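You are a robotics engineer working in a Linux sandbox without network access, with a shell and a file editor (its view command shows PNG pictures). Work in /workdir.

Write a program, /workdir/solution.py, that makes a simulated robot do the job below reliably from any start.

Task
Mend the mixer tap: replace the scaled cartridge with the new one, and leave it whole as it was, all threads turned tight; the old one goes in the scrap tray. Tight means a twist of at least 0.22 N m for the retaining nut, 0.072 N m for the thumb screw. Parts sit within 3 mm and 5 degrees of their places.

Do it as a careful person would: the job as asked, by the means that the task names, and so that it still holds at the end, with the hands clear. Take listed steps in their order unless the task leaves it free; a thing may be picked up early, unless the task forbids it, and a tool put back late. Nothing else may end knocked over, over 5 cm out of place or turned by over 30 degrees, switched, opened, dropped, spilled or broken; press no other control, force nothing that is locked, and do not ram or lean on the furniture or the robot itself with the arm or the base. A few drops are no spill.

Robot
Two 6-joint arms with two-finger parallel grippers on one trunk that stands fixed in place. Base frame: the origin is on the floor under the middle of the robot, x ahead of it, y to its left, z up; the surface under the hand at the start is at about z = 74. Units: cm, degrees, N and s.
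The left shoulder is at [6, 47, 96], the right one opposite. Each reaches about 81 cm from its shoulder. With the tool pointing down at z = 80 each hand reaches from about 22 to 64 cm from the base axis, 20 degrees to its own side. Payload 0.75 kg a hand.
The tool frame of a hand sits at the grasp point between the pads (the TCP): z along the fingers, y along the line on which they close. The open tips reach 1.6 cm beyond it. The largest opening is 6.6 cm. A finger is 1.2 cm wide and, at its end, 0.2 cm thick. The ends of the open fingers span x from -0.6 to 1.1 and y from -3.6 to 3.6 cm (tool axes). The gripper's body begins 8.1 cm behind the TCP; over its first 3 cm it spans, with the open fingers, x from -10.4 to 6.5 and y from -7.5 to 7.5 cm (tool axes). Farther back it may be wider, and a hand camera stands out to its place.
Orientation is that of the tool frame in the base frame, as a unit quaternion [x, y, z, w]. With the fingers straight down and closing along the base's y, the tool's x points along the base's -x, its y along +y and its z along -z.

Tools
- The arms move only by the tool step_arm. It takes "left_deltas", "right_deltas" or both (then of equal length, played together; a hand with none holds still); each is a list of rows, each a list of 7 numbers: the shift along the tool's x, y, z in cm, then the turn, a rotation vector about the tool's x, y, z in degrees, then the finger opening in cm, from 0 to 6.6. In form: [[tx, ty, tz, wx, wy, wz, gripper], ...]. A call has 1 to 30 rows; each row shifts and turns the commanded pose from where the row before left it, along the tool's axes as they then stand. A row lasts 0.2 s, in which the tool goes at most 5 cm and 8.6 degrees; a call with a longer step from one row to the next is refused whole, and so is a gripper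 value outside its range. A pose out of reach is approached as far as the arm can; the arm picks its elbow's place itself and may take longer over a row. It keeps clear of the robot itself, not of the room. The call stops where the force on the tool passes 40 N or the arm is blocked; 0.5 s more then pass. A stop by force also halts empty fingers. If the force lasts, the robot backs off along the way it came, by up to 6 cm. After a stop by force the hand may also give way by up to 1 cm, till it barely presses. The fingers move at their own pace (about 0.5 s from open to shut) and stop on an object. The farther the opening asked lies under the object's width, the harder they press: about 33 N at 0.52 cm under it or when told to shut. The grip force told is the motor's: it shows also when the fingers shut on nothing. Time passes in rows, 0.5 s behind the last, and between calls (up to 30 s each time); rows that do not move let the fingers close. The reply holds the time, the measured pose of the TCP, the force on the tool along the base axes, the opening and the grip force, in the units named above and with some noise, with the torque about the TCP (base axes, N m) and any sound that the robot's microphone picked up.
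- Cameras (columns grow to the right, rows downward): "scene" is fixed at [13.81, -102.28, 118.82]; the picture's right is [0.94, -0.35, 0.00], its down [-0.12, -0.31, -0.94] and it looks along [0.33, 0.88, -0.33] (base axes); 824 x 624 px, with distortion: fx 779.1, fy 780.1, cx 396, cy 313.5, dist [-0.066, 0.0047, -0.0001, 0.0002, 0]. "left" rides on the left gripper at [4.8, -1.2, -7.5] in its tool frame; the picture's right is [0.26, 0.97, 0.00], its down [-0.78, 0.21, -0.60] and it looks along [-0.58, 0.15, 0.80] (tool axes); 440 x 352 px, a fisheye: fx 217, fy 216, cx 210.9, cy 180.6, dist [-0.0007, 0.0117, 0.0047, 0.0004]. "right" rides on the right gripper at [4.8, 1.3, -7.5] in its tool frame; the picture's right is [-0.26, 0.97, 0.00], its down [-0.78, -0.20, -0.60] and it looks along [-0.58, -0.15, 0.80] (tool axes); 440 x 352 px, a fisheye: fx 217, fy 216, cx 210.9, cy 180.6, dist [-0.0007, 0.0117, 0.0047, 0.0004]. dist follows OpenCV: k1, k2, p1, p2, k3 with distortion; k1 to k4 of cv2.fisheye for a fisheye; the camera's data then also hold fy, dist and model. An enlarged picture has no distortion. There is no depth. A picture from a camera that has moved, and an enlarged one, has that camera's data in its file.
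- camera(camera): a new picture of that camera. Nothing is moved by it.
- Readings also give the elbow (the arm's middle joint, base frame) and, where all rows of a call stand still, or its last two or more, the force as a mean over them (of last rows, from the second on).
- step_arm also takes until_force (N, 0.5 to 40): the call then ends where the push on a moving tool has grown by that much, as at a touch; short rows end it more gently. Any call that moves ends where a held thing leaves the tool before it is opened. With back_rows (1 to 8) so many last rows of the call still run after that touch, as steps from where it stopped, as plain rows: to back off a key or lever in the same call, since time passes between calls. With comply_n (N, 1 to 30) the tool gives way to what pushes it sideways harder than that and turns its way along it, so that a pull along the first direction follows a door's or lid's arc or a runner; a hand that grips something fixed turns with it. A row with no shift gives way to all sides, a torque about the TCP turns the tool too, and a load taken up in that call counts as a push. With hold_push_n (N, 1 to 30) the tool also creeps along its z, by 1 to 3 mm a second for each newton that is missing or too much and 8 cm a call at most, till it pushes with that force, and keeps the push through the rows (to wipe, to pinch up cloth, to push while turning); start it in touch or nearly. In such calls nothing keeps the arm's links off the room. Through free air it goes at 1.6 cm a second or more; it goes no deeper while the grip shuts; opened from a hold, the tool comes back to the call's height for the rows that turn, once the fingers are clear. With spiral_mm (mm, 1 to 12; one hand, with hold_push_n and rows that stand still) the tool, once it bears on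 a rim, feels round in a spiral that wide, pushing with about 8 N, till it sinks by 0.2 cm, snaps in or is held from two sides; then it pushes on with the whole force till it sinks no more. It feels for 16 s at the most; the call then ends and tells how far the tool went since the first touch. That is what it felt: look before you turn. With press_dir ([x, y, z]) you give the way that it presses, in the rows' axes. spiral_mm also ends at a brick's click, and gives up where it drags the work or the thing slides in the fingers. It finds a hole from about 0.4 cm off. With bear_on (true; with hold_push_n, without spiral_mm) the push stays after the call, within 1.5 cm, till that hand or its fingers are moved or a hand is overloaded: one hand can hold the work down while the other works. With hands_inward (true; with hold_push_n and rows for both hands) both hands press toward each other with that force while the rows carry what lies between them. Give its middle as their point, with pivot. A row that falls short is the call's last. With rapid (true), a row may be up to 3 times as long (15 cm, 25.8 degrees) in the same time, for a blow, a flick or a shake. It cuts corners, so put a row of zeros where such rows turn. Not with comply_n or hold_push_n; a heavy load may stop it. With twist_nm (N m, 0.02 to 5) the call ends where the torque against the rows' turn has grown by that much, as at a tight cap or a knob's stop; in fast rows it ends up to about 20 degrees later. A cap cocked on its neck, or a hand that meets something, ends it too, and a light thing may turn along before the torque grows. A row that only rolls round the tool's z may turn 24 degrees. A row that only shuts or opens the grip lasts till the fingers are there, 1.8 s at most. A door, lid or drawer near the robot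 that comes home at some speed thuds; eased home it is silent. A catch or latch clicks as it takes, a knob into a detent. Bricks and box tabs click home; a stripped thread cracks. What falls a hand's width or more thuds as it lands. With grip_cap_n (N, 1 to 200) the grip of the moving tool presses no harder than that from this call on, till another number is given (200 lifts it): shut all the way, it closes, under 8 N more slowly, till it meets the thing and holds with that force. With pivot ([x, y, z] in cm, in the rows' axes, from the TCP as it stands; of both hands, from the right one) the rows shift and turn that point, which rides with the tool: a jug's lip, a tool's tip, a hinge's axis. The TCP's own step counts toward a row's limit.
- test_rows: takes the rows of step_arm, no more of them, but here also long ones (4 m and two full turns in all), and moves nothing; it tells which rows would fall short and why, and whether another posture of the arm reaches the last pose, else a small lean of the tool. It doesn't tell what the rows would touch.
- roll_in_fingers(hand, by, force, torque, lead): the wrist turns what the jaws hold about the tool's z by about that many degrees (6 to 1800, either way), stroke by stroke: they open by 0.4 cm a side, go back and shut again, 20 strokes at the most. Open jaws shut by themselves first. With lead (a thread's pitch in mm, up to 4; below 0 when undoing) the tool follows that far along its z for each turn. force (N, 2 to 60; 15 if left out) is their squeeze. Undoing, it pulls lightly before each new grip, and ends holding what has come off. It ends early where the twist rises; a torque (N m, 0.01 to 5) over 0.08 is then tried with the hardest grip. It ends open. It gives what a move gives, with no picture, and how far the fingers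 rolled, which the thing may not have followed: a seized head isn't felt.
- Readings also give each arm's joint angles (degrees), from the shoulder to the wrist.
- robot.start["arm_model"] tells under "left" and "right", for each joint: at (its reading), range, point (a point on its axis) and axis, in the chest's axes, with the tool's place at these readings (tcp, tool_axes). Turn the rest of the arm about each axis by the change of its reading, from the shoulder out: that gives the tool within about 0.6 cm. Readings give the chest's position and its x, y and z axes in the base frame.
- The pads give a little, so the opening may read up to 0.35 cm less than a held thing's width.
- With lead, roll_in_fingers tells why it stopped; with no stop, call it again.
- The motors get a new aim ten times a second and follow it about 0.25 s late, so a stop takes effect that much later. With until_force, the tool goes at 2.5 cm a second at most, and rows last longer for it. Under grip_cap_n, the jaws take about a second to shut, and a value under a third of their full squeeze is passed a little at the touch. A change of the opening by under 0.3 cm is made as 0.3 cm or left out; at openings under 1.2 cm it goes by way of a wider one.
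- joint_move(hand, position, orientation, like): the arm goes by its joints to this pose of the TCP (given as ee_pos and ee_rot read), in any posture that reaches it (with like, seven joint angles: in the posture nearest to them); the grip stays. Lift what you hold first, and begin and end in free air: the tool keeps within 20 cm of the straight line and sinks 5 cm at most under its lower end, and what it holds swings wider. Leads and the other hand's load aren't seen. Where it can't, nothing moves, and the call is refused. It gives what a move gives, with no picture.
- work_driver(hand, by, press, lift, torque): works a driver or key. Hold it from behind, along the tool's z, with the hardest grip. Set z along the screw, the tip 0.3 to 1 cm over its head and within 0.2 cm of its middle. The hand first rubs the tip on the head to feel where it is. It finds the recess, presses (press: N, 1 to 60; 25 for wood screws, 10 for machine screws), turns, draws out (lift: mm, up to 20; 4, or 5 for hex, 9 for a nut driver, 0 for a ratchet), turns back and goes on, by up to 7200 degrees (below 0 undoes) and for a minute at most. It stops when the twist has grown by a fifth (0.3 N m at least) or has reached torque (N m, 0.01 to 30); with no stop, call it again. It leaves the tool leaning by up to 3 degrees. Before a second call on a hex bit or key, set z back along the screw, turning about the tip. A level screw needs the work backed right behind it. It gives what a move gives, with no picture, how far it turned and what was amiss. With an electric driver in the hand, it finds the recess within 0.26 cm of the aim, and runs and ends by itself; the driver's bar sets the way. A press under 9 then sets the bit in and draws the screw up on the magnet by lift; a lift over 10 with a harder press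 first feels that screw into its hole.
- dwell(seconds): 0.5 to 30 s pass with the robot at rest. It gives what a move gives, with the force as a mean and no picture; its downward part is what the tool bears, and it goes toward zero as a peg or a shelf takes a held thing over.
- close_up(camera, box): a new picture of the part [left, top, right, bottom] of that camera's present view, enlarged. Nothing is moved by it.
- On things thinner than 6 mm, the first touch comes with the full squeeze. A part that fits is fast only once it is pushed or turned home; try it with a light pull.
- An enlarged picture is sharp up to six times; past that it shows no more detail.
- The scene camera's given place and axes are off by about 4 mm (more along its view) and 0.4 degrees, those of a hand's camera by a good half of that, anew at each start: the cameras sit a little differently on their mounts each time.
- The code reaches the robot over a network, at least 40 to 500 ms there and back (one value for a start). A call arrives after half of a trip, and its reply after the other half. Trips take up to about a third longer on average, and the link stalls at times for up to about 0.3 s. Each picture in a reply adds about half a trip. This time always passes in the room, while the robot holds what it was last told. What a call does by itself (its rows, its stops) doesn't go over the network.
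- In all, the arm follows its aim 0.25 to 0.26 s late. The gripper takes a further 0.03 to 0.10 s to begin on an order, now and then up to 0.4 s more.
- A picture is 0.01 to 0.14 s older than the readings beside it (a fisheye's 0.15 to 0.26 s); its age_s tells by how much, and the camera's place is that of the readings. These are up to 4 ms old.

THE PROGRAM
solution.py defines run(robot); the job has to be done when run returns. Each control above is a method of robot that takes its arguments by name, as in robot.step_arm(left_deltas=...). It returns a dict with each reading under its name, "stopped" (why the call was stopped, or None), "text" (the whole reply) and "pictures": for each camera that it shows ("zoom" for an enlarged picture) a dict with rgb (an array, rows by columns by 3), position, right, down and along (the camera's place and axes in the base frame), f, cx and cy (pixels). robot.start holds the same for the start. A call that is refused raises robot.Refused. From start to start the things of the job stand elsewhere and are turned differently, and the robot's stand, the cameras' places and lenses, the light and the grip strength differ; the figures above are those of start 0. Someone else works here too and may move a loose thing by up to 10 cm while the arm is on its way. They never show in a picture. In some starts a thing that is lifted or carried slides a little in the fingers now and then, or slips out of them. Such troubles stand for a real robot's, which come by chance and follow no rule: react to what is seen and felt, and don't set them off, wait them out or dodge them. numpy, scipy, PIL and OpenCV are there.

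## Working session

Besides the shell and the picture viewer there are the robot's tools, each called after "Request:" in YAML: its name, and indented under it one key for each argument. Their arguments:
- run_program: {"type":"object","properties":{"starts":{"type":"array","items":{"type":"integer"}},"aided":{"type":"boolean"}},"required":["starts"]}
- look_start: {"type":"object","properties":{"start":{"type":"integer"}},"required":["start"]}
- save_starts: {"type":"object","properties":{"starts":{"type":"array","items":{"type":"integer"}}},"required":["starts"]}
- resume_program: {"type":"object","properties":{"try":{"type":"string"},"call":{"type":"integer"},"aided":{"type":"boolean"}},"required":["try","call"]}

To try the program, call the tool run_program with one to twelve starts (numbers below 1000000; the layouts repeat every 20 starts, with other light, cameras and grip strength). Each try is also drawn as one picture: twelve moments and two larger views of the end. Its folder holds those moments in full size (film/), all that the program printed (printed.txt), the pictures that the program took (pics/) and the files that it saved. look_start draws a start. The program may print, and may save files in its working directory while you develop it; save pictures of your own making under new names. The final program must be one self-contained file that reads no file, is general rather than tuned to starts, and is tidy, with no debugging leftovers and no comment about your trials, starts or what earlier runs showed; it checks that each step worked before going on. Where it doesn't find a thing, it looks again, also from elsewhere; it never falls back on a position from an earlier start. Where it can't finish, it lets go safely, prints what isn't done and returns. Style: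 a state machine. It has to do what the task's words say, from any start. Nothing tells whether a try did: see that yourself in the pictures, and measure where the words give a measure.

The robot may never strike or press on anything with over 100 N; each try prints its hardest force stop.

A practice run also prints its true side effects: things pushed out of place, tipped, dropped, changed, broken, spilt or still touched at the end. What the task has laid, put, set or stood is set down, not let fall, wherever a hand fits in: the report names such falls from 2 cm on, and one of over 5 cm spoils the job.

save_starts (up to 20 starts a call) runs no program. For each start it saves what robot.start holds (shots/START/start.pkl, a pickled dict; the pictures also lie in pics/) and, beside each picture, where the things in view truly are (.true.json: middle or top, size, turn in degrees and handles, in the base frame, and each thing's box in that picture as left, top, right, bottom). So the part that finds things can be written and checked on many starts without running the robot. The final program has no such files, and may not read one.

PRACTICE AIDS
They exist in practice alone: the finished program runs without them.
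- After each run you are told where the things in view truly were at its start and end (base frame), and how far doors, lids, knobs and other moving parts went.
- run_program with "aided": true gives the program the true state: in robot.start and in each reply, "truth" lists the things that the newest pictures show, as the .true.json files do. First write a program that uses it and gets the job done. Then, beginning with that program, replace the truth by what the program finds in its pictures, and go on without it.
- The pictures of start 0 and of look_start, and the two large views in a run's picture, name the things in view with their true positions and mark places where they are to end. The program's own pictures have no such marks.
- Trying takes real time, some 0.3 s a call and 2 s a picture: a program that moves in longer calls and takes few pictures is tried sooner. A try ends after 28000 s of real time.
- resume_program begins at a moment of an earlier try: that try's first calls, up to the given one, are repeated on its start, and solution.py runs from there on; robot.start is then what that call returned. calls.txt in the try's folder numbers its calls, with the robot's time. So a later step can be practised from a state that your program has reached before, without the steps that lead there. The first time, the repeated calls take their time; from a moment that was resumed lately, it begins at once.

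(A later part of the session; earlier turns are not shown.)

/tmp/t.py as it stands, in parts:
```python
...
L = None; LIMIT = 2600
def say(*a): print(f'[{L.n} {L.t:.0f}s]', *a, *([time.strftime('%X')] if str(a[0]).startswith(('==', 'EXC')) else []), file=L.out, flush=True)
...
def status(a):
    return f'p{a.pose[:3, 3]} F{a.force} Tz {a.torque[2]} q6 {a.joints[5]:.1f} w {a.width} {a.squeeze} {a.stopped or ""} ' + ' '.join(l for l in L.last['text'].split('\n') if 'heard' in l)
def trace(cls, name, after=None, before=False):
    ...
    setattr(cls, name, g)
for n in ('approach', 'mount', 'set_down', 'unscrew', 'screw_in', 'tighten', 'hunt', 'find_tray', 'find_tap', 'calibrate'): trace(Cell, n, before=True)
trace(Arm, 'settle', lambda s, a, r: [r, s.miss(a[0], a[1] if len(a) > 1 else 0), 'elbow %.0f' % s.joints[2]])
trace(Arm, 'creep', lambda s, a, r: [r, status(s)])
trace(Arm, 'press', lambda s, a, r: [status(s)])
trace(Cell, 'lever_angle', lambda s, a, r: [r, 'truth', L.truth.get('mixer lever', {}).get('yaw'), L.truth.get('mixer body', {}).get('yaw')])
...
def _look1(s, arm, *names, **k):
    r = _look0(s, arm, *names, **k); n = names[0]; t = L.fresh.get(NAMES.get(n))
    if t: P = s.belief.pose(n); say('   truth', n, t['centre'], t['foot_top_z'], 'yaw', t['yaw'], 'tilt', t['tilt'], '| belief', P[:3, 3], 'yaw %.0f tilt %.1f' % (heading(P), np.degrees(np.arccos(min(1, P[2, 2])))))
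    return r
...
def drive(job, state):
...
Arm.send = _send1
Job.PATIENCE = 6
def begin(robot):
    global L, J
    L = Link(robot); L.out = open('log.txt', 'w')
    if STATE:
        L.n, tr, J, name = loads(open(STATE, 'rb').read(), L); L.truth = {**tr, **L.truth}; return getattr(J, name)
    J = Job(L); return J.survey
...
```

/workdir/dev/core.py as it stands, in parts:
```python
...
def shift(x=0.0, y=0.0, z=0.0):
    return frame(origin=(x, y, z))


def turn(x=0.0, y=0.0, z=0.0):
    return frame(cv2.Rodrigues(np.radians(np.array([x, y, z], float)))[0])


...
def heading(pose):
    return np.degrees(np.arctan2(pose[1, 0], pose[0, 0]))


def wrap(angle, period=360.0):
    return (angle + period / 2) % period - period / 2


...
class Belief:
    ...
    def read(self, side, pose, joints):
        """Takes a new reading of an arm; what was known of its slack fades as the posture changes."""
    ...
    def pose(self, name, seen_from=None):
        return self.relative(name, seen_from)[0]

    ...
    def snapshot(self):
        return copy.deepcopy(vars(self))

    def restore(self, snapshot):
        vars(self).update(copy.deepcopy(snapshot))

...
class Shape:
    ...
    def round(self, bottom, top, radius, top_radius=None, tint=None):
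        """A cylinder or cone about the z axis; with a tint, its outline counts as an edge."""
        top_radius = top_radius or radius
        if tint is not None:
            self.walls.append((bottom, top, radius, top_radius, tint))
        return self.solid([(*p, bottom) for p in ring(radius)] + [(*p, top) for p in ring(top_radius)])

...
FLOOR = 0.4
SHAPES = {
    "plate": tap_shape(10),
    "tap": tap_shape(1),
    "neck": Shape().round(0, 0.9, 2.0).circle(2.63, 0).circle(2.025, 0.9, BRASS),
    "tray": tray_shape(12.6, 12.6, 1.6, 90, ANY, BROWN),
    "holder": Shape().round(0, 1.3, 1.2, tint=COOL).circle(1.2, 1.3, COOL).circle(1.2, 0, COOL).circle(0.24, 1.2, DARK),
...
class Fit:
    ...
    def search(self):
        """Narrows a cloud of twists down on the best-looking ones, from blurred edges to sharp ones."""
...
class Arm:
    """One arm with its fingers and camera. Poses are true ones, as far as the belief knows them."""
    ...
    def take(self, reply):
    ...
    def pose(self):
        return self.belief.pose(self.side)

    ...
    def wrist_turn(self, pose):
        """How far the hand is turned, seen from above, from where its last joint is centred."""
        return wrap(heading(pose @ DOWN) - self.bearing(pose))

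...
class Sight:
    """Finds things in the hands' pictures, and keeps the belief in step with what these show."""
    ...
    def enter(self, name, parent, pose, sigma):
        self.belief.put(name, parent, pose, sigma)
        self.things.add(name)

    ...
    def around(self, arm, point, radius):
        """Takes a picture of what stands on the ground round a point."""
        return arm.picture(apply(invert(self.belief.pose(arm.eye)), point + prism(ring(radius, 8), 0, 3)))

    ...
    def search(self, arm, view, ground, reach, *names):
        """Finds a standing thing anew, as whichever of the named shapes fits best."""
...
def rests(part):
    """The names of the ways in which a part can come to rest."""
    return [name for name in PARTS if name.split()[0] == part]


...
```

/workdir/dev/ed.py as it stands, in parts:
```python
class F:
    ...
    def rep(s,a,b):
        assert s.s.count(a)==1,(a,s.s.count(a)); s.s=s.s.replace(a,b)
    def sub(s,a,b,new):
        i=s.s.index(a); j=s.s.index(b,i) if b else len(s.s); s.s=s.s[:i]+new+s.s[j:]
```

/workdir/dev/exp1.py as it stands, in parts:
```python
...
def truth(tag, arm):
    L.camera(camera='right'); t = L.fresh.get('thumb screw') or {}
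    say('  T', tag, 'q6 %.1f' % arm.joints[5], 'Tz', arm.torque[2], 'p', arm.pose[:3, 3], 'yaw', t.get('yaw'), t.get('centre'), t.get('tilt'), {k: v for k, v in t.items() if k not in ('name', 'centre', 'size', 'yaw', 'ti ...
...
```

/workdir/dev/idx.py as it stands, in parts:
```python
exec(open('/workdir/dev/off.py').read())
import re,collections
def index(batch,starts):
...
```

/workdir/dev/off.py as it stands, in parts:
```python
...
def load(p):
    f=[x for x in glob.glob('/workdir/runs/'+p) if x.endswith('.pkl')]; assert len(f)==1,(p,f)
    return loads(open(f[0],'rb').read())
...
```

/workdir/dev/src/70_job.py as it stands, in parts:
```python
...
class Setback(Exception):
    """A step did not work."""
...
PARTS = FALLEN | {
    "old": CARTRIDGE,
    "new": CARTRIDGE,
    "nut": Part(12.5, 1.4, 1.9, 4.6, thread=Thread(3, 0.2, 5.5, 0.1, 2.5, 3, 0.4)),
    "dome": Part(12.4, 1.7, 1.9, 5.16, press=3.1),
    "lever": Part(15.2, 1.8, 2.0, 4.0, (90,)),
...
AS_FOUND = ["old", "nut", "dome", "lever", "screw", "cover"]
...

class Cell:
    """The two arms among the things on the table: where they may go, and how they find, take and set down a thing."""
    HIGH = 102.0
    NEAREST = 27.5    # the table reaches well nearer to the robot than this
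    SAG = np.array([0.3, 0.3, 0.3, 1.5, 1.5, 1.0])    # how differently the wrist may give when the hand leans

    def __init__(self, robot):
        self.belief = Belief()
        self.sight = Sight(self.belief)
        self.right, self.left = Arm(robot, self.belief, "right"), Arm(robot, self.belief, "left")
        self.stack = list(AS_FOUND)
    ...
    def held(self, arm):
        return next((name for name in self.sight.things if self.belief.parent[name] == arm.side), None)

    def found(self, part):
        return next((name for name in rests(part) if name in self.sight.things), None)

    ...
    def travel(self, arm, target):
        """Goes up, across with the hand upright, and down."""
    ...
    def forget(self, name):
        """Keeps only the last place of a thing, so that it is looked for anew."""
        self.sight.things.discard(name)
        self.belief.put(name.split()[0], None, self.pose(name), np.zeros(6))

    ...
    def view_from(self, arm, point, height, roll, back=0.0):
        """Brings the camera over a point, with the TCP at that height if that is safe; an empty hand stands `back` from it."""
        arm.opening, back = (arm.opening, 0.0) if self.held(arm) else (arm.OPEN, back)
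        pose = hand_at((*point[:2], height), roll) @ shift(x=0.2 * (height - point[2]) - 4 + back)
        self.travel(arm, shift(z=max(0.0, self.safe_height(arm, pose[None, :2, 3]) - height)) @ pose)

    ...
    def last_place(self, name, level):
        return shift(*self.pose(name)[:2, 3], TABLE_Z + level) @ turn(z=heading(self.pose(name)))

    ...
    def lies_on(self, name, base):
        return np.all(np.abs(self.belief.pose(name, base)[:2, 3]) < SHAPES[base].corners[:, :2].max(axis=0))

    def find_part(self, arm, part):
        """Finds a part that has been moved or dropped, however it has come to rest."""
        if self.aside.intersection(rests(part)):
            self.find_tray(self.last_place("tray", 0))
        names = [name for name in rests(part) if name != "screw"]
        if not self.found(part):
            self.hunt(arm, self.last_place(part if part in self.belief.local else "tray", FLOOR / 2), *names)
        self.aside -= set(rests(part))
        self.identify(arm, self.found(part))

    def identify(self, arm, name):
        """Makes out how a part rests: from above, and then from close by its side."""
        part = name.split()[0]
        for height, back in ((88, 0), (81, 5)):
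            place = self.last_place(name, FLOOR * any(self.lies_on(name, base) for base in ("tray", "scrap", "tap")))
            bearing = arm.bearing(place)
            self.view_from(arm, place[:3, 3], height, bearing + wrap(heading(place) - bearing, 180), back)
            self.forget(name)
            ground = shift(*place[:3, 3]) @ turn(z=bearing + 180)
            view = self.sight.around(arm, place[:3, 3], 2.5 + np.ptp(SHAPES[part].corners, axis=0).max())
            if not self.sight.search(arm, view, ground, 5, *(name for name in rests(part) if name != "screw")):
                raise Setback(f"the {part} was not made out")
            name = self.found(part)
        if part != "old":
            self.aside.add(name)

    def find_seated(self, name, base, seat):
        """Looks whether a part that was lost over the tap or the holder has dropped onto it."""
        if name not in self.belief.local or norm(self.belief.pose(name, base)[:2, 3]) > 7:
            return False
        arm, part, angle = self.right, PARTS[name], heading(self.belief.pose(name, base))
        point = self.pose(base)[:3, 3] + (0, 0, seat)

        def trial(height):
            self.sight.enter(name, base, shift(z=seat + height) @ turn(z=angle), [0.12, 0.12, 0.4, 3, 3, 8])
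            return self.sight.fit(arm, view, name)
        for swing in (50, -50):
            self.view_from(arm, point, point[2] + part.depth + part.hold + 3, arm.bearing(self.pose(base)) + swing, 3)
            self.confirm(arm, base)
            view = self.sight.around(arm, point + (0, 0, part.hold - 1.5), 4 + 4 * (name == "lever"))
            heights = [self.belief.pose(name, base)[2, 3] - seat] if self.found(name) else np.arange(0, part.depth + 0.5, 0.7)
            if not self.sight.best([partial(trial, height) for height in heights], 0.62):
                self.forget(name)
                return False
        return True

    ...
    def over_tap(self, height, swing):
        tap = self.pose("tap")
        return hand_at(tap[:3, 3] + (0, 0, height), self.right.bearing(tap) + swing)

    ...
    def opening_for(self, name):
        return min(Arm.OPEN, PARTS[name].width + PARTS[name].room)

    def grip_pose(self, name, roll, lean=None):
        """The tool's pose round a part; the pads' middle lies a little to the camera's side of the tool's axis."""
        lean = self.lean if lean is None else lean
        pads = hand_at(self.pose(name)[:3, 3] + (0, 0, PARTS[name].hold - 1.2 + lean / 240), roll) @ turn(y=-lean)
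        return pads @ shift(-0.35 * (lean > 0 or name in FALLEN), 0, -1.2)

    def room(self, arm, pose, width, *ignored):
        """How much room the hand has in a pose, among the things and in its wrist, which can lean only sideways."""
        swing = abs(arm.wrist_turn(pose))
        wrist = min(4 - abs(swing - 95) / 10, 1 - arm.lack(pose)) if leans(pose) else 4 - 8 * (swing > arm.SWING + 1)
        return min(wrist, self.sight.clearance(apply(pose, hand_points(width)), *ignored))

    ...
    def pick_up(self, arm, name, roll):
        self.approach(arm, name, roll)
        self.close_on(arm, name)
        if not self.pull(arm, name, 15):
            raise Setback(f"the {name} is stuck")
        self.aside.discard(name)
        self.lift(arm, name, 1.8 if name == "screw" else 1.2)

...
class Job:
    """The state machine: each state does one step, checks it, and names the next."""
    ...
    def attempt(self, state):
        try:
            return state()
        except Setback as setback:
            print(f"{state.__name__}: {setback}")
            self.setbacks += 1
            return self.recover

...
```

```bash
cd /workdir/dev; cat > tip2.py <<'EOF'
exec(open('off.py').read())
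import time,sys,re
NAMES = dict(new='new cartridge', lever='mixer lever', screw='thumb screw', old='scaled cartridge',nut='retaining nut',dome='dome shroud',cover='screw cover')
def identify(p,part,reach=5,level=74.4):
    d=load(p); b=d['belief']; v=d['view']; t=d['truth'][NAMES[part]]
    class A: side=d['side']; eye=d['side']+' eye'; width=d['width']
    s=Sight(b); s.things=set(x for x in d['things'] if x.split()[0]!=part)
    ground=shift(*t['centre'][:2],level); sc={}
    f0=s.fit
    def fit(arm,view,name,least=.55):
        r=f0(arm,view,name,least); sc[name]=max(sc.get(name,0),r); return r
    s.fit=fit; t0=time.time()
    s.search(A,v,ground,reach,*[n for n in rests(part) if n!='screw'])
    got=[n for n in s.things if n.split()[0]==part]
    print(p,t['centre'],t['tilt'],{k[len(part):]:round(float(x),2) for k,x in sc.items()},'=>',got,'%.0fs'%(time.time()-t0),flush=True)
EOF
python3 - <<'EOF'
exec(open('tip2.py').read())
# upright things seen on approach
for run in ('026_start2','026_start9','029_start40','029_start43'):
    for part in ('lever','new'):
        fs=sorted(glob.glob(f'/workdir/runs/{run}/*_{part}.jpg')); n=0
        for f in fs:
            p=f'{run}/'+os.path.basename(f)[:3]+'.pkl'
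            try: d=load(p)
            except Exception as e: continue
            b=d['belief']
            if part in d['things'] and b.parent[part] is None and b.pose(part)[2,3]<75.5 and NAMES[part] in d['truth']:
                identify(p,part); n+=1
                if n>=2: break
EOF
grep -h "view" /workdir/runs/029_start4*/log.txt | cut -c1-120 | grep " T " | head -30
```

```text
026_start2/160.pkl [45.3, -34.8, 75.9] 0 {' on its back': 0.47, ' on end': 0.53, '': 0.78} => ['lever'] 9s
026_start2/527.pkl [45.3, -34.8, 75.9] 0 {' on its back': 0.58, ' on end': 0.63, '': 0.85} => ['lever'] 9s
026_start2/311.pkl [48.0, -47.1, 77.7] 0 {' on its side': 0.0, '': 0.83} => ['new'] 8s
029_start40/239.pkl [47.1, -43.6, 75.9] 0 {' on its back': 0.52, ' on end': 0.61, '': 0.78} => ['lever'] 9s
029_start40/241.pkl [47.1, -43.6, 75.9] 0 {' on its back': 0.0, ' on end': 0.63, '': 0.73} => ['lever'] 7s
029_start40/024.pkl [55.5, -55.8, 77.7] 0 {' on its side': 0.0, '': 0.79} => ['new'] 7s
029_start40/026.pkl [55.5, -55.8, 77.7] 0 {' on its side': 0.0, '': 0.0} => [] 7s
029_start43/271.pkl [44.9, -41.5, 75.9] 0 {' on its back': 0.52, ' on end': 0.51, '': 0.8} => ['lever'] 6s
029_start43/273.pkl [44.9, -41.5, 75.9] 0 {' on its back': 0.0, ' on end': 0.0, '': 0.54} => ['lever'] 5s
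029_start43/024.pkl [53.4, -53.6, 77.7] 0 {' on its side': 0.0, '': 0.81} => ['new'] 5s
029_start43/044.pkl [44.8, -46.0, 77.7] 0 {' on its side': 0.0, '': 0.73} => ['new'] 5s
[71 135s] T C view new ([46.2, -40.9, 77.7], [74.4, 81.0], -178.0, 0) p[ 49.43 -40.33  89.37] F[-5.9 -0.9  0.7] Tz -0.02
[74 142s] T C view new ([46.2, -40.9, 77.7], [74.4, 81.0], -178.0, 0) p[ 47.62 -41.52  89.36] F[ 6.1  1.5 -1.4] Tz 0.03 
[260 420s] T V view lever ([44.8, -58.7, 75.9], [73.7, 78.0], 175.0, 172) p[ 49.12 -60.66  89.89] F[-7.7  2.4  0. ] Tz 0
[263 427s] T V view lever ([44.8, -58.7, 75.9], [73.7, 78.0], 175.0, 172) p[ 47.81 -61.46  89.74] F[ 7.2 -1.8 -1.8] Tz -
[71 139s] T C view new ([41.6, -30.6, 77.7], [74.4, 81.0], -180.0, 0) p[ 43.22 -29.86  89.38] F[-5.  -2.5 -1.2] Tz 0.0 q
[74 146s] T C view new ([41.6, -30.6, 77.7], [74.4, 81.0], -180.0, 0) p[ 41.71 -31.02  89.76] F[ 5.4  2.8 -1.4] Tz 0.0 q
[268 461s] T V view lever ([40.3, -46.9, 75.9], [73.7, 78.0], 173.0, 172) p[ 43.45 -50.53  89.9 ] F[-7.1  1.3 -0.3] Tz 0
[271 468s] T V view lever ([40.3, -46.9, 75.9], [73.7, 78.0], 173.0, 172) p[ 42.07 -51.31  89.98] F[ 7.4 -0.2 -1.6] Tz 0
[65 128s] T C view new ([45.3, -51.8, 77.7], [74.4, 81.0], 149.0, 0) p[ 45.65 -52.36  89.19] F[-6.6  0.6  0.8] Tz 0.06 q
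[68 135s] T C view new ([45.3, -51.8, 77.7], [74.4, 81.0], 149.0, 0) p[ 44.06 -52.97  89.61] F[ 7.6 -0.9 -0.5] Tz -0.03 
[292 450s] T V view lever ([42.7, -55.2, 75.9], [73.7, 78.0], 171.0, 172) p[ 45.62 -56.99  89.91] F[-7.4  1.9 -1.4] Tz 0
[295 456s] T V view lever ([42.7, -55.2, 75.9], [73.7, 78.0], 171.0, 172) p[ 44.37 -57.69  89.91] F[ 8.5 -2.  -0.8] Tz -
[68 162s] T C view new ([36.9, -42.0, 77.7], [74.4, 81.0], 179.0, 0) p[ 36.98 -40.    89.3 ] F[-5.6 -2.  -0.2] Tz -0.01 
[71 170s] T C view new ([36.9, -42.0, 77.7], [74.4, 81.0], 179.0, 0) p[ 35.46 -41.28  89.85] F[ 5.5  1.1 -1.8] Tz 0.02 q
[258 537s] T V view lever ([35.0, -58.8, 75.9], [73.7, 78.0], 173.0, 172) p[ 37.56 -60.62  89.84] F[-4.3  3.4 -1.1] Tz 0
[261 545s] T V view lever ([35.0, -58.8, 75.9], [73.7, 78.0], 173.0, 172) p[ 36.11 -61.48  90.08] F[ 5.5 -2.6 -1.5] Tz 0
[71 142s] T C view new ([37.4, -57.0, 77.7], [74.4, 81.0], 179.0, 0) p[ 38.33 -57.94  89.33] F[-4.6  1.3  0.1] Tz -0.02 
[74 148s] T C view new ([37.4, -57.0, 77.7], [74.4, 81.0], 179.0, 0) p[ 36.92 -58.38  89.73] F[ 6.4 -2.4 -0.9] Tz -0.03 
[262 436s] T V view lever ([37.6, -59.1, 75.9], [73.7, 78.0], 170.0, 172) p[ 38.67 -62.32  89.99] F[-6.2  1.9 -0.7] Tz -
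[265 442s] T V view lever ([37.6, -59.1, 75.9], [73.7, 78.0], 170.0, 172) p[ 37.37 -63.02  89.98] F[ 4.6 -1.8 -1.7] Tz -
[70 128s] T C view new ([38.2, -35.4, 77.7], [74.4, 81.0], 180.0, 0) p[ 40.2  -33.45  89.33] F[-5.4 -2.8  0. ] Tz -0.04 
[73 135s] T C view new ([38.2, -35.4, 77.7], [74.4, 81.0], 180.0, 0) p[ 38.59 -34.68  89.69] F[ 7.3  2.4 -1.3] Tz 0.05 q
[264 424s] T V view lever ([33.3, -50.9, 76.3], [74.1, 78.6], 56.0, 90) p[ 40.43 -53.77  89.79] F[-4.2  0.7 -0.1] Tz 0.0
[267 430s] T V view lever ([33.3, -50.9, 76.3], [74.1, 78.6], 56.0, 90) p[ 39.13 -54.58  89.99] F[ 7.9 -1.7 -0.8] Tz -0.
```

```bash
cd /workdir/dev; python3 - <<'EOF'
from ed import F
with F('src/70_job.py') as f:
    f.sub('    def identify(', '    def find_seated(', '''    def identify(self, arm, name):
        """Makes out from near by how a part rests; the screw takes a second look, from close by its side."""
        part = name.split()[0]
        for height, back in [(89, 0), (81, 5)][:1 + (part == "screw")]:
            place = self.last_place(name, FLOOR * any(self.lies_on(name, base) for base in ("tray", "scrap", "tap")))
            point, bearing = place[:3, 3], arm.bearing(place)
            self.forget(name)
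            for swing in (0, 60, -60):
                self.view_from(arm, point, height, bearing + wrap(heading(place) - bearing, 180) + swing, back)
                view = self.sight.around(arm, point, 2.5 + np.ptp(SHAPES[part].corners, axis=0).max())
                if self.sight.search(arm, view, shift(*point) @ turn(z=bearing + 180), 5, *rests_on_ground(part)):
                    break
            else:
                raise Setback(f"the {part} was not made out")
            name = self.found(part)
        self.aside |= {name} - set(rests("old"))

''')
    f.rep('''        names = [name for name in rests(part) if name != "screw"]
''', '')
    f.rep('''"tray", FLOOR / 2), *names)''', '''"tray", FLOOR / 2), *rests_on_ground(part))''')
    f.rep('''

class Cell:''', '''

def rests_on_ground(part):
    return [name for name in rests(part) if name != "screw"]


class Cell:''')
EOF
cd /workdir; python3 dev/build.py; cd dev; python3 chk.py
cat > seat1.py <<'EOF'
exec(open('off.py').read())
import re
def seated(d,name):
    b=d['belief']; v=d['view']
    class A: side=d['side']; eye=d['side']+' eye'; width=d['width']
    snap=b.snapshot()
    s=Sight(b); s.things=set(d['things'])-{name}; part=PARTS[name]; out=[]
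    ang=heading(b.pose(name,'tap')) if name in d['things'] and b.parent[name]=='tap' else 0
    for h in np.arange(0,part.depth+.5,.7):
        sn=b.snapshot()
        s.enter(name,'tap',shift(z=part.seat+h)@turn(z=ang),[.12,.12,.4,3,3,8]); r=s.fit(A,v,name,0.3)
        out.append('%.2f@%.1f'%(r,b.pose(name,'tap')[2,3]-part.seat)); b.restore(sn)
    b.restore(snap); return ' '.join(out)
for run in sys.argv[1:]:
    lines=open(f'/workdir/runs/{run}/log.txt').read().split('\n'); 
    for i,l in enumerate(lines):
        m=re.search(r"STATE take_off (\[.*\])",l)
        if m:
            stack=eval(m[1]); 
            n=[int(x[1:].split()[0]) for x in lines[i:i+12] if re.search(r'fit (tap|%s) '%stack[-1],x)]
            for k in sorted(set(n))[:2]:
                d=load(f'{run}/{k:03d}.pkl')
                print(run,k,'present',stack[-1],seated(d,stack[-1]),'| absent',*( [AS_FOUND[len(stack)],seated(d,AS_FOUND[len(stack)])] if len(stack)<6 else []),flush=True)
EOF
sed -i 's/^import re/import re,sys/' seat1.py
python3 seat1.py 026_start2 > /tmp/a.txt & python3 seat1.py 026_start9 > /tmp/b.txt; wait; cat /tmp/a.txt /tmp/b.txt
```

```text
long lines []
026_start2 24 present cover 0.86@-0.1 0.88@-0.0 | absent
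026_start2 25 present cover 0.84@-0.0 0.81@-0.0 | absent
026_start2 56 present screw 0.82@0.1 0.84@0.2 0.79@0.2 | absent cover 0.60@0.3 0.56@0.8
026_start2 57 present screw 0.91@-0.1 0.92@0.0 0.85@0.1 | absent cover 0.52@0.3 0.44@0.4
026_start2 129 present lever 0.75@-0.1 0.70@-0.0 0.72@0.0 0.65@0.0 | absent screw 0.39@0.7 0.41@0.8 0.37@1.0
026_start2 130 present lever 0.70@-0.1 0.74@-0.0 0.69@0.0 0.51@0.0 | absent screw 0.28@0.8 0.29@0.8 0.00@1.4
026_start2 162 present dome 0.72@-0.1 0.72@-0.1 0.67@-0.1 0.61@-0.0 | absent lever 0.31@-2.0 0.26@-0.1 0.17@1.0 0.00@2.1
026_start2 163 present dome 0.83@-0.0 0.85@-0.0 0.82@-0.0 0.74@0.0 | absent lever 0.48@-1.9 0.00@0.7 0.19@0.8 0.00@2.1
026_start2 189 present nut 0.85@0.1 0.83@0.1 0.78@0.1 | absent dome 0.31@-0.4 0.32@-0.1 0.31@-0.2 0.27@0.0
026_start2 190 present nut 0.99@0.1 0.97@0.1 0.93@0.1 | absent dome 0.29@-0.2 0.31@-0.2 0.29@0.2 0.00@2.1
026_start2 249 present old 0.79@-0.0 0.78@0.0 0.75@0.1 0.67@0.1 0.32@1.9 | absent nut 0.71@-1.0 0.69@0.1 0.00@1.4
026_start2 250 present old 0.79@-0.1 0.78@-0.0 0.74@0.0 0.66@0.0 0.31@1.2 | absent nut 0.62@-1.0 0.60@0.1 0.00@1.4Traceback (most recent call last):
  File "/workdir/dev/seat1.py", line 15, in <module>
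    lines=open(f'/workdir/runs/{run}/log.txt').read().split('\n');
          ~~~~^^^^^^^^^^^^^^^^^^^^^^^^^^^^^^^^
FileNotFoundError: [Errno 2] No such file or directory: '/workdir/runs/026_start9/log.txt'
```

```bash
cd /workdir/dev; ls -d /workdir/runs/02[56]*; ls /workdir/runs/025*/log.txt; python3 seat1.py $(ls -d /workdir/runs/026_* | sed -n '1p;3p;4p' | xargs -n1 basename) > /tmp/a.txt & python3 seat1.py $(ls -d /workdir/runs/026_* | sed -n '5,7p' | xargs -n1 basename) > /tmp/b.txt; wait; cat /tmp/a.txt /tmp/b.txt | sort -k4,4 | cut -c1-170
```

```text
/workdir/runs/025_start11
/workdir/runs/025_start13
/workdir/runs/025_start14
/workdir/runs/025_start2
/workdir/runs/025_start22
/workdir/runs/025_start5
/workdir/runs/025_start7
/workdir/runs/025_start9
/workdir/runs/026_start0
/workdir/runs/026_start10
/workdir/runs/026_start13
/workdir/runs/026_start14
/workdir/runs/026_start15
/workdir/runs/026_start16
/workdir/runs/026_start17
/workdir/runs/026_start18
/workdir/runs/026_start19
/workdir/runs/026_start2
/workdir/runs/026_start22
/workdir/runs/026_start4
/workdir/runs/025_start11/log.txt
/workdir/runs/025_start13/log.txt
/workdir/runs/025_start14/log.txt
/workdir/runs/025_start2/log.txt
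/workdir/runs/025_start22/log.txt
/workdir/runs/025_start5/log.txt
/workdir/runs/025_start7/log.txt
/workdir/runs/025_start9/log.txt
026_start0 24 present cover 0.94@-0.1 0.92@-0.0 | absent
026_start0 25 present cover 0.98@-0.0 0.96@-0.0 | absent
026_start13 24 present cover 0.92@-0.1 0.90@-0.0 | absent
026_start13 25 present cover 1.00@-0.1 0.98@-0.0 | absent
026_start14 24 present cover 0.94@-0.1 0.92@-0.1 | absent
026_start14 25 present cover 0.92@-0.1 0.90@-0.0 | absent
026_start15 24 present cover 0.91@-0.1 0.92@-0.1 | absent
026_start15 25 present cover 0.98@-0.1 0.94@-0.0 | absent
026_start16 24 present cover 0.92@-0.1 0.92@-0.1 | absent
026_start16 25 present cover 0.90@-0.0 0.90@-0.0 | absent
026_start17 24 present cover 0.88@0.0 0.89@0.0 | absent
026_start17 25 present cover 0.95@0.0 0.96@0.1 | absent
026_start0 158 present dome 0.87@0.1 0.85@0.1 0.81@0.1 0.00@2.1 | absent lever 0.00@0.0 0.00@0.7 0.00@1.4 0.00@2.1
026_start0 159 present dome 0.87@0.0 0.87@0.0 0.84@0.1 0.76@0.1 | absent lever 0.43@-1.8 0.00@0.7 0.00@1.4 0.00@2.1
026_start13 158 present dome 0.71@-0.2 0.89@0.0 0.85@0.1 0.77@0.1 | absent lever 0.43@-1.7 0.00@0.7 0.00@1.4 0.00@2.1
026_start13 159 present dome 0.87@0.0 0.86@0.0 0.82@0.0 0.75@0.1 | absent lever 0.00@-0.0 0.00@0.7 0.00@1.4 0.00@2.1
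026_start14 181 present dome 0.85@-0.0 0.84@0.0 0.79@0.0 0.72@0.1 | absent lever 0.28@-0.0 0.00@0.7 0.00@1.4 0.00@2.1
026_start14 182 present dome 0.89@-0.0 0.89@0.0 0.85@0.0 0.79@0.1 | absent lever 0.38@-2.0 0.00@0.7 0.00@1.4 0.00@2.1
026_start15 142 present dome 0.65@-0.1 0.64@-0.1 0.64@-0.1 0.28@1.3 | absent lever 0.29@-0.2 0.00@0.7 0.00@1.4 0.00@2.1
026_start15 143 present dome 0.85@-0.0 0.85@0.0 0.81@0.0 0.74@0.0 | absent lever 0.41@-2.0 0.00@0.7 0.20@0.9 0.00@2.1
026_start16 156 present dome 0.85@0.0 0.84@0.1 0.80@0.1 0.72@0.1 | absent lever 0.29@-0.1 0.23@0.8 0.00@1.4 0.00@2.1
026_start16 157 present dome 0.91@-0.0 0.90@0.0 0.85@0.0 0.78@0.0 | absent lever 0.29@-0.1 0.00@0.7 0.00@1.4 0.19@1.0
026_start17 162 present dome 0.73@-0.1 0.71@-0.0 0.67@-0.0 0.61@0.0 | absent lever 0.35@-1.7 0.00@0.7 0.00@1.4 0.00@2.1
026_start17 163 present dome 0.88@0.1 0.87@0.1 0.85@0.1 0.78@0.1 | absent lever 0.50@-1.8 0.00@0.7 0.00@1.4 0.00@2.1
026_start0 128 present lever 0.73@0.0 0.70@0.1 0.68@0.1 0.62@0.1 | absent screw 0.00@0.0 0.35@1.1 0.00@1.4
026_start0 129 present lever 0.72@0.0 0.70@0.1 0.70@0.1 0.61@0.1 | absent screw 0.00@0.0 0.27@1.1 0.38@1.2
026_start13 128 present lever 0.71@-0.2 0.69@-0.1 0.61@0.0 0.48@0.2 | absent screw 0.30@0.7 0.32@0.9 0.28@1.0
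026_start13 129 present lever 0.67@-0.2 0.64@-0.1 0.57@0.0 0.50@0.1 | absent screw 0.27@0.8 0.00@0.7 0.29@1.0
026_start14 151 present lever 0.73@-0.1 0.71@-0.1 0.67@-0.1 0.56@0.2 | absent screw 0.30@1.0 0.31@1.1 0.00@1.4
026_start14 152 present lever 0.77@-0.2 0.74@-0.1 0.70@-0.1 0.60@0.1 | absent screw 0.00@0.0 0.00@0.7 0.00@1.4
026_start15 115 present lever 0.72@-0.3 0.70@-0.2 0.68@-0.0 0.55@0.0 | absent screw 0.28@-0.1 0.00@0.7 0.28@1.3
026_start15 116 present lever 0.70@-0.3 0.66@-0.2 0.70@-0.0 0.62@0.0 | absent screw 0.35@-0.5 0.00@0.7 0.00@1.4
026_start16 129 present lever 0.70@-0.1 0.68@-0.1 0.61@-0.0 0.49@0.1 | absent screw 0.36@-0.1 0.00@0.7 0.00@1.4
026_start16 130 present lever 0.66@-0.1 0.73@-0.0 0.61@0.1 0.53@-0.0 | absent screw 0.29@-0.2 0.00@0.7 0.00@1.4
026_start17 130 present lever 0.71@-0.2 0.69@-0.2 0.64@-0.2 0.59@0.1 | absent screw 0.26@0.9 0.29@1.1 0.29@1.2
026_start17 131 present lever 0.66@-0.2 0.66@-0.2 0.60@-0.0 0.58@0.1 | absent screw 0.27@1.0 0.28@1.1 0.30@1.2
026_start0 186 present nut 0.81@0.1 0.80@0.1 0.76@0.1 | absent dome 0.40@-0.1 0.38@-0.1 0.33@-0.1 0.26@-0.0
026_start0 187 present nut 1.00@0.1 0.99@0.1 0.95@0.1 | absent dome 0.34@-0.1 0.48@0.2 0.45@0.3 0.40@0.3
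026_start13 189 present nut 0.89@0.0 0.89@0.1 0.84@0.1 | absent dome 0.39@-0.1 0.42@0.2 0.46@0.3 0.39@0.3
026_start13 190 present nut 1.00@0.0 0.99@0.1 0.94@0.1 | absent dome 0.39@-0.1 0.47@0.3 0.44@0.3 0.37@0.3
026_start14 208 present nut 0.87@0.0 0.85@0.0 0.81@0.1 | absent dome 0.43@-0.1 0.40@-0.1 0.35@-0.1 0.33@0.3
026_start14 209 present nut 0.97@0.0 0.99@0.1 0.94@0.1 | absent dome 0.36@-0.2 0.47@0.3 0.44@0.3 0.38@0.3
026_start15 168 present nut 0.76@0.1 0.75@0.1 0.71@0.1 | absent dome 0.43@0.1 0.47@0.2 0.41@0.2 0.34@0.3
026_start15 169 present nut 0.99@0.1 0.97@0.1 0.93@0.1 | absent dome 0.46@0.2 0.46@0.2 0.43@0.2 0.37@0.2
026_start16 182 present nut 0.81@0.1 0.81@0.1 0.77@0.1 | absent dome 0.40@-0.2 0.37@-0.2 0.38@0.2 0.00@2.1
026_start16 183 present nut 1.00@0.1 0.99@0.1 0.94@0.1 | absent dome 0.40@-0.1 0.40@-0.1 0.43@0.2 0.00@2.1
026_start17 194 present nut 0.79@0.1 0.78@0.1 0.74@0.2 | absent dome 0.37@-0.0 0.38@-0.0 0.31@0.1 0.31@0.3
026_start17 195 present nut 0.98@0.1 0.97@0.1 0.93@0.1 | absent dome 0.33@-0.1 0.34@-0.0 0.37@0.3 0.00@2.1
026_start0 244 present old 0.81@-0.0 0.80@0.0 0.75@0.1 0.67@0.1 0.36@1.0 | absent nut 0.65@-1.1 0.61@0.2 0.32@-0.3
026_start0 245 present old 0.85@-0.0 0.83@0.0 0.80@0.0 0.69@0.1 0.33@1.3 | absent nut 0.63@0.2 0.62@0.2 0.26@0.6
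026_start13 246 present old 0.82@-0.0 0.81@0.0 0.76@0.1 0.69@0.1 0.31@1.5 | absent nut 0.68@-1.0 0.58@-0.8 0.28@0.9
026_start13 247 present old 0.85@-0.0 0.84@0.0 0.80@0.1 0.73@0.1 0.00@2.8 | absent nut 0.60@-1.0 0.45@-0.9 0.26@0.7
026_start14 271 present old 0.84@-0.0 0.83@0.0 0.78@0.0 0.71@0.1 0.48@0.5 | absent nut 0.63@-1.1 0.34@0.5 0.00@1.4
026_start14 272 present old 0.83@-0.0 0.82@-0.0 0.77@0.0 0.70@0.0 0.32@0.6 | absent nut 0.47@-1.0 0.00@0.7 0.00@1.4
026_start15 222 present old 0.84@-0.0 0.83@0.0 0.79@0.1 0.71@0.1 0.31@2.3 | absent nut 0.54@-1.0 0.50@-0.9 0.27@0.5
026_start15 223 present old 0.80@-0.0 0.79@-0.0 0.75@0.0 0.68@0.0 0.35@1.2 | absent nut 0.62@-1.1 0.56@0.1 0.00@1.4
026_start16 237 present old 0.81@-0.0 0.80@0.0 0.74@0.1 0.67@0.1 0.34@2.3 | absent nut 0.33@-0.2 0.39@0.6 0.42@0.7
026_start16 238 present old 0.80@-0.1 0.78@-0.0 0.75@-0.0 0.68@0.0 0.28@2.4 | absent nut 0.60@0.1 0.00@0.7 0.00@1.4
026_start17 247 present old 0.81@0.0 0.80@0.1 0.75@0.1 0.68@0.1 0.00@2.8 | absent nut 0.71@-0.9 0.59@-0.9 0.29@0.7
026_start17 248 present old 0.82@-0.0 0.80@0.0 0.76@0.0 0.68@0.1 0.32@0.8 | absent nut 0.57@-1.0 0.44@-1.0 0.00@1.4
026_start0 50 present screw 0.69@-0.0 0.72@0.1 0.67@0.2 | absent cover 0.38@-0.2 0.46@0.1
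026_start0 51 present screw 0.81@-0.0 0.83@0.0 0.75@0.1 | absent cover 0.37@-0.2 0.39@-0.1
026_start13 52 present screw 0.86@-0.1 0.85@0.0 0.77@0.1 | absent cover 0.40@-0.0 0.29@0.1
026_start13 53 present screw 0.94@-0.1 0.92@-0.0 0.90@0.0 | absent cover 0.47@-0.4 0.40@0.4
026_start14 53 present screw 0.74@-0.0 0.72@0.0 0.74@0.2 | absent cover 0.60@-0.2 0.43@0.1
026_start14 54 present screw 0.90@-0.0 0.87@0.0 0.83@0.1 | absent cover 0.45@-0.2 0.38@1.0
026_start15 50 present screw 0.83@0.0 0.78@0.1 0.76@0.2 | absent cover 0.34@0.0 0.36@0.0
026_start15 51 present screw 0.86@-0.1 0.86@-0.0 0.82@0.0 | absent cover 0.38@-0.1 0.43@0.2
026_start16 57 present screw 0.88@-0.0 0.76@0.1 0.76@0.2 | absent cover 0.52@-0.1 0.49@0.0
026_start16 58 present screw 0.77@0.1 0.78@0.1 0.78@0.2 | absent cover 0.32@-0.1 0.44@0.3
026_start17 53 present screw 0.79@0.1 0.76@0.2 0.75@0.3 | absent cover 0.35@-0.0 0.37@0.1
026_start17 54 present screw 0.79@0.1 0.86@0.2 0.82@0.2 | absent cover 0.00@-0.0 0.33@-0.1
```

```bash
cd /workdir/dev; python3 - <<'EOF'
from ed import F
with F('src/70_job.py') as f:
    f.rep('''        point = self.pose(base)[:3, 3] + (0, 0, seat)
''', '''        point = self.pose(base)[:3, 3] + (0, 0, seat)
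        least = 0.75 if name in ("nut", "cover") else 0.58    # what lies under these two looks much like them
''')
    f.rep('for height in heights], 0.62)', 'for height in heights], least)')
with F('tail.py') as f:
    f.rep("t = L.fresh.get(NAMES.get(n))", "t = L.fresh.get(NAMES.get(n.split()[0]))")
    f.rep("'hunt', 'find_tray', 'find_tap', 'calibrate')", "'hunt', 'find_tray', 'find_tap', 'calibrate', 'identify', 'find_seated', 'regard_as')")
    f.rep("trace(Arm, 'press',", "trace(Cell, 'choose_grip', lambda s, a, r: [r, 'wt %.0f' % a[0].wrist_turn(s.grip_pose(a[1], *r)), 'room %.1f' % s.room(a[0], s.grip_pose(a[1], *r), s.opening_for(a[1]), a[1])])\ntrace(Cell, 'free_place', lambda s, a, r: [r])\ntrace(Cell, 'identify', lambda s, a, r: [s.found(a[1].split()[0]), s.pose(s.found(a[1].split()[0]))[:3, 3], heading(s.pose(s.found(a[1].split()[0]))), {k: v for k, v in L.truth.get(NAMES[a[1].split()[0]], {}).items() if k in ('centre', 'yaw', 'tilt')}])\ntrace(Arm, 'press',")
    f.rep("Job.PATIENCE = 6", "Job.PATIENCE = 12")
EOF
cat > exp4.py <<'EOF'
# deliberate drops: start -> ([(part, state, where, nth, fraction)], stop at stack length / None)
import os
exec(open('/workdir/dev/plan.py').read()) if 'PLANS' not in globals() else None
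CTX = []; COUNT = {}; NOW = [None]
def _ctx(cls, name):
    f = getattr(cls, name)
    @functools.wraps(f)
    def g(s, *a, **k):
        key = (s.held(a[0]), NOW[0], name); COUNT[key] = COUNT.get(key, 0) + 1
        CTX.append((*key, COUNT[key]))
        try: return f(s, *a, **k)
        finally: CTX.pop()
    setattr(cls, name, g)
for n in ('lift', 'travel'): _ctx(Cell, n)
_send2 = Arm.send
def _send3(s, rows, **k):
    hit = next((p for p in PLAN if CTX and p[:4] == CTX[-1]), None)
    if hit is None: return _send2(s, rows, **k)
    PLAN.remove(hit); n = max(1, min(int(hit[4] * len(rows)), len(rows) - 1, 24)); w = min(6.6, s.width + 1.0)
    rr = [[*map(float, r), 0.] for r in rows[:n]] + [[*map(float, r), w] for r in rows[n:n + 2]] + [[0.] * 6 + [w]] * 2 + [[0.] * 7] * 2
    s.take(L.step_arm(**{s.side + '_deltas': rr})); s.take(L.step_arm(**{s.side + '_deltas': [[0.] * 7]})); s.stopped = 'dropped on purpose'; say('** DROP', hit, status(s))
Arm.send = _send3
_att = Job.attempt
def _att1(s, state):
    NOW[0] = state.__name__
    if STOP and not PLAN and eval(STOP, dict(state=state.__name__, stack=s.cell.stack, job=s)): say('STOP'); return None
    return _att(s, state)
Job.attempt = _att1
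def early_new(job):
    cell = job.cell; arm = cell.right; NOW[0] = 'early'
    try:
        cell.pick_up(arm, 'new', 0); cell.travel(arm, cell.over_tap(29, 0))
    except Setback as e: print(e); return job.recover
def run(robot):
    global PLAN, STOP
    state = begin(robot); k = int(os.getcwd().split('start')[-1]); PLAN, STOP = PLANS.get(k, ([], None)); PLAN = list(PLAN)
    if STATE: PLAN = [p for p in PLAN if p in globals().get('KEEP', [])]
    for a in ('lean', 'flaws'): J.cell.__dict__.setdefault(a, 0)
    if any(p[1] == 'early' for p in PLAN):
        while state.__name__ != 'take_off': state = J.attempt(state)
        state = early_new(J)
    drive(J, state)
EOF
cat > plan.py <<'EOF'
def until(n): return f"state == 'take_off' and len(stack) <= {n} and not job.cell.proud"
PLANS = {
 100: ([], until(1)),
 60: ([('cover', 'take_off', 'lift', 1, .3), ('screw', 'take_off', 'lift', 1, .2), ('lever', 'take_off', 'lift', 1, .5), ('dome', 'take_off', 'lift', 1, .5)], until(2)),
 61: ([('screw', 'put_aside', 'travel', 1, .4)], until(4)),
 62: ([('screw', 'put_aside', 'travel', 1, .7)], until(4)),
 63: ([('screw', 'put_aside', 'travel', 1, .9), ('cover', 'put_aside', 'travel', 1, .3)], until(4)),
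 64: ([('screw', 'put_aside', 'travel', 1, .2)], until(4)),
 65: ([('lever', 'put_aside', 'travel', 1, .3)], until(3)),
 66: ([('lever', 'put_aside', 'travel', 1, .5)], until(3)),
 67: ([('lever', 'put_aside', 'travel', 1, .15)], until(3)),
 68: ([('new', 'early', 'travel', 2, .6)], until(6)),
 69: ([('new', 'early', 'travel', 2, .75)], until(6)),
 70: ([('new', 'early', 'travel', 2, .45)], until(6)),
}
EOF
sed -i "s#^exec(open('/workdir/dev/plan.py').*##" exp4.py
cat > mk.sh <<'EOF'
#!/bin/bash
cd /workdir/dev; cat tail.py plan.py exp4.py > /tmp/t.py; cd /workdir; python3 dev/build.py /tmp/t.py "$@"
EOF
chmod +x mk.sh; ./mk.sh; python3 chk.py; cat devlib.py | head -60
```

```text
long lines []
import pickle, base64, zlib, io, sys, time, copy
np.set_printoptions(precision=2, suppress=True, linewidth=200)
class Link:
    """counts calls and logs them"""
    def __init__(s, robot, n=0):
        s.robot, s.n, s.start, s.Refused, s.t = robot, n, robot.start, robot.Refused, 0
        s.truth = {}; s.last = {}; s.logf = open('calls_log.txt', 'w'); s.pic=None
        s.note(robot.start)
    def note(s, r):
        s.fresh = {t['name']: t for t in r.get('truth', []) or []}; s.truth.update(s.fresh)
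        s.last.update({k: v for k, v in r.items() if k != 'pictures'})
        s.t = r.get('time_s', s.t)
        if r.get('pictures'): s.pic=list(r['pictures'].values())[0]
    def __getattr__(s, name):
        if name.startswith('__'): raise AttributeError(name)
        def f(**k):
            s.n += 1
            r = getattr(s.robot, name)(**k); s.note(r)
            kk = {a: (len(b), np.round(np.sum(b, 0)[:6], 2).tolist(), b[-1][6]) if a.endswith('deltas') else b for a, b in k.items()}
            h = 'left' if 'left_deltas' in k or k.get('hand') == 'left' else 'right'
            extra = [l for l in r['text'].split('\n') if not l.startswith(('left_', 'right_', 'time_s', 'chest', 'right j', 'left j', 'truth'))] if name not in ('camera', 'close_up') else ''
            print(s.n, s.t, name, kk, '->', *[r.get(h + x) for x in ('_ee_pos', '_force', '_ft_torque', '_width', '_grasp_force') if h + x in r], extra or '', file=s.logf, flush=True)
            return r
        return f
class _P(pickle.Pickler):
    def persistent_id(s, o):
        if isinstance(o, Link): return 'link'
        if isinstance(o, type) and globals().get(o.__name__) is o: return 'cls:' + o.__name__
def dumps(o):
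    b = io.BytesIO(); _P(b).dump(o); return zlib.compress(b.getvalue())
def loads(b, link=None):
    class U(pickle.Unpickler):
        def persistent_load(s, i): return link if i == 'link' else globals()[i[4:]]
    return U(io.BytesIO(zlib.decompress(b))).load()
def _view_get(s): return {k: v for k, v in s.__dict__.items() if k not in ('log', 'light', 'blurred')}
def _view_set(s, d): s.__dict__.update(d); s.light = s.rgb.astype(np.float32) + 12; s.blurred = {}
View.__getstate__, View.__setstate__ = _view_get, _view_set
def overlay(view, fits, k=2):
    im = cv2.resize(view.rgb[:, :, ::-1], None, fx=k, fy=k, interpolation=cv2.INTER_CUBIC)
    def dot(u, c, r=14):
        if np.abs(u).max() < 3000: cv2.circle(im, tuple(((u + .5) * k * 16 - 8).astype(int).tolist()), r, c, -1, cv2.LINE_AA, 4)
    for f in fits:
        if not f.count: continue
        at = f.trace()[0]
        for i, u in enumerate(at): dot(u, (0, 255, 0) if len(f.good) == len(at) and f.good[i] else (255, 0, 255) if len(f.good) == len(at) else (255, 255, 0), 14)
    return im
```

```bash
cd /workdir/dev; sed -i "s/'early', 'travel', 2/'early', 'travel', 1/" plan.py; ./mk.sh; wc -l /workdir/solution.py
```

```text
2022 /workdir/solution.py
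```

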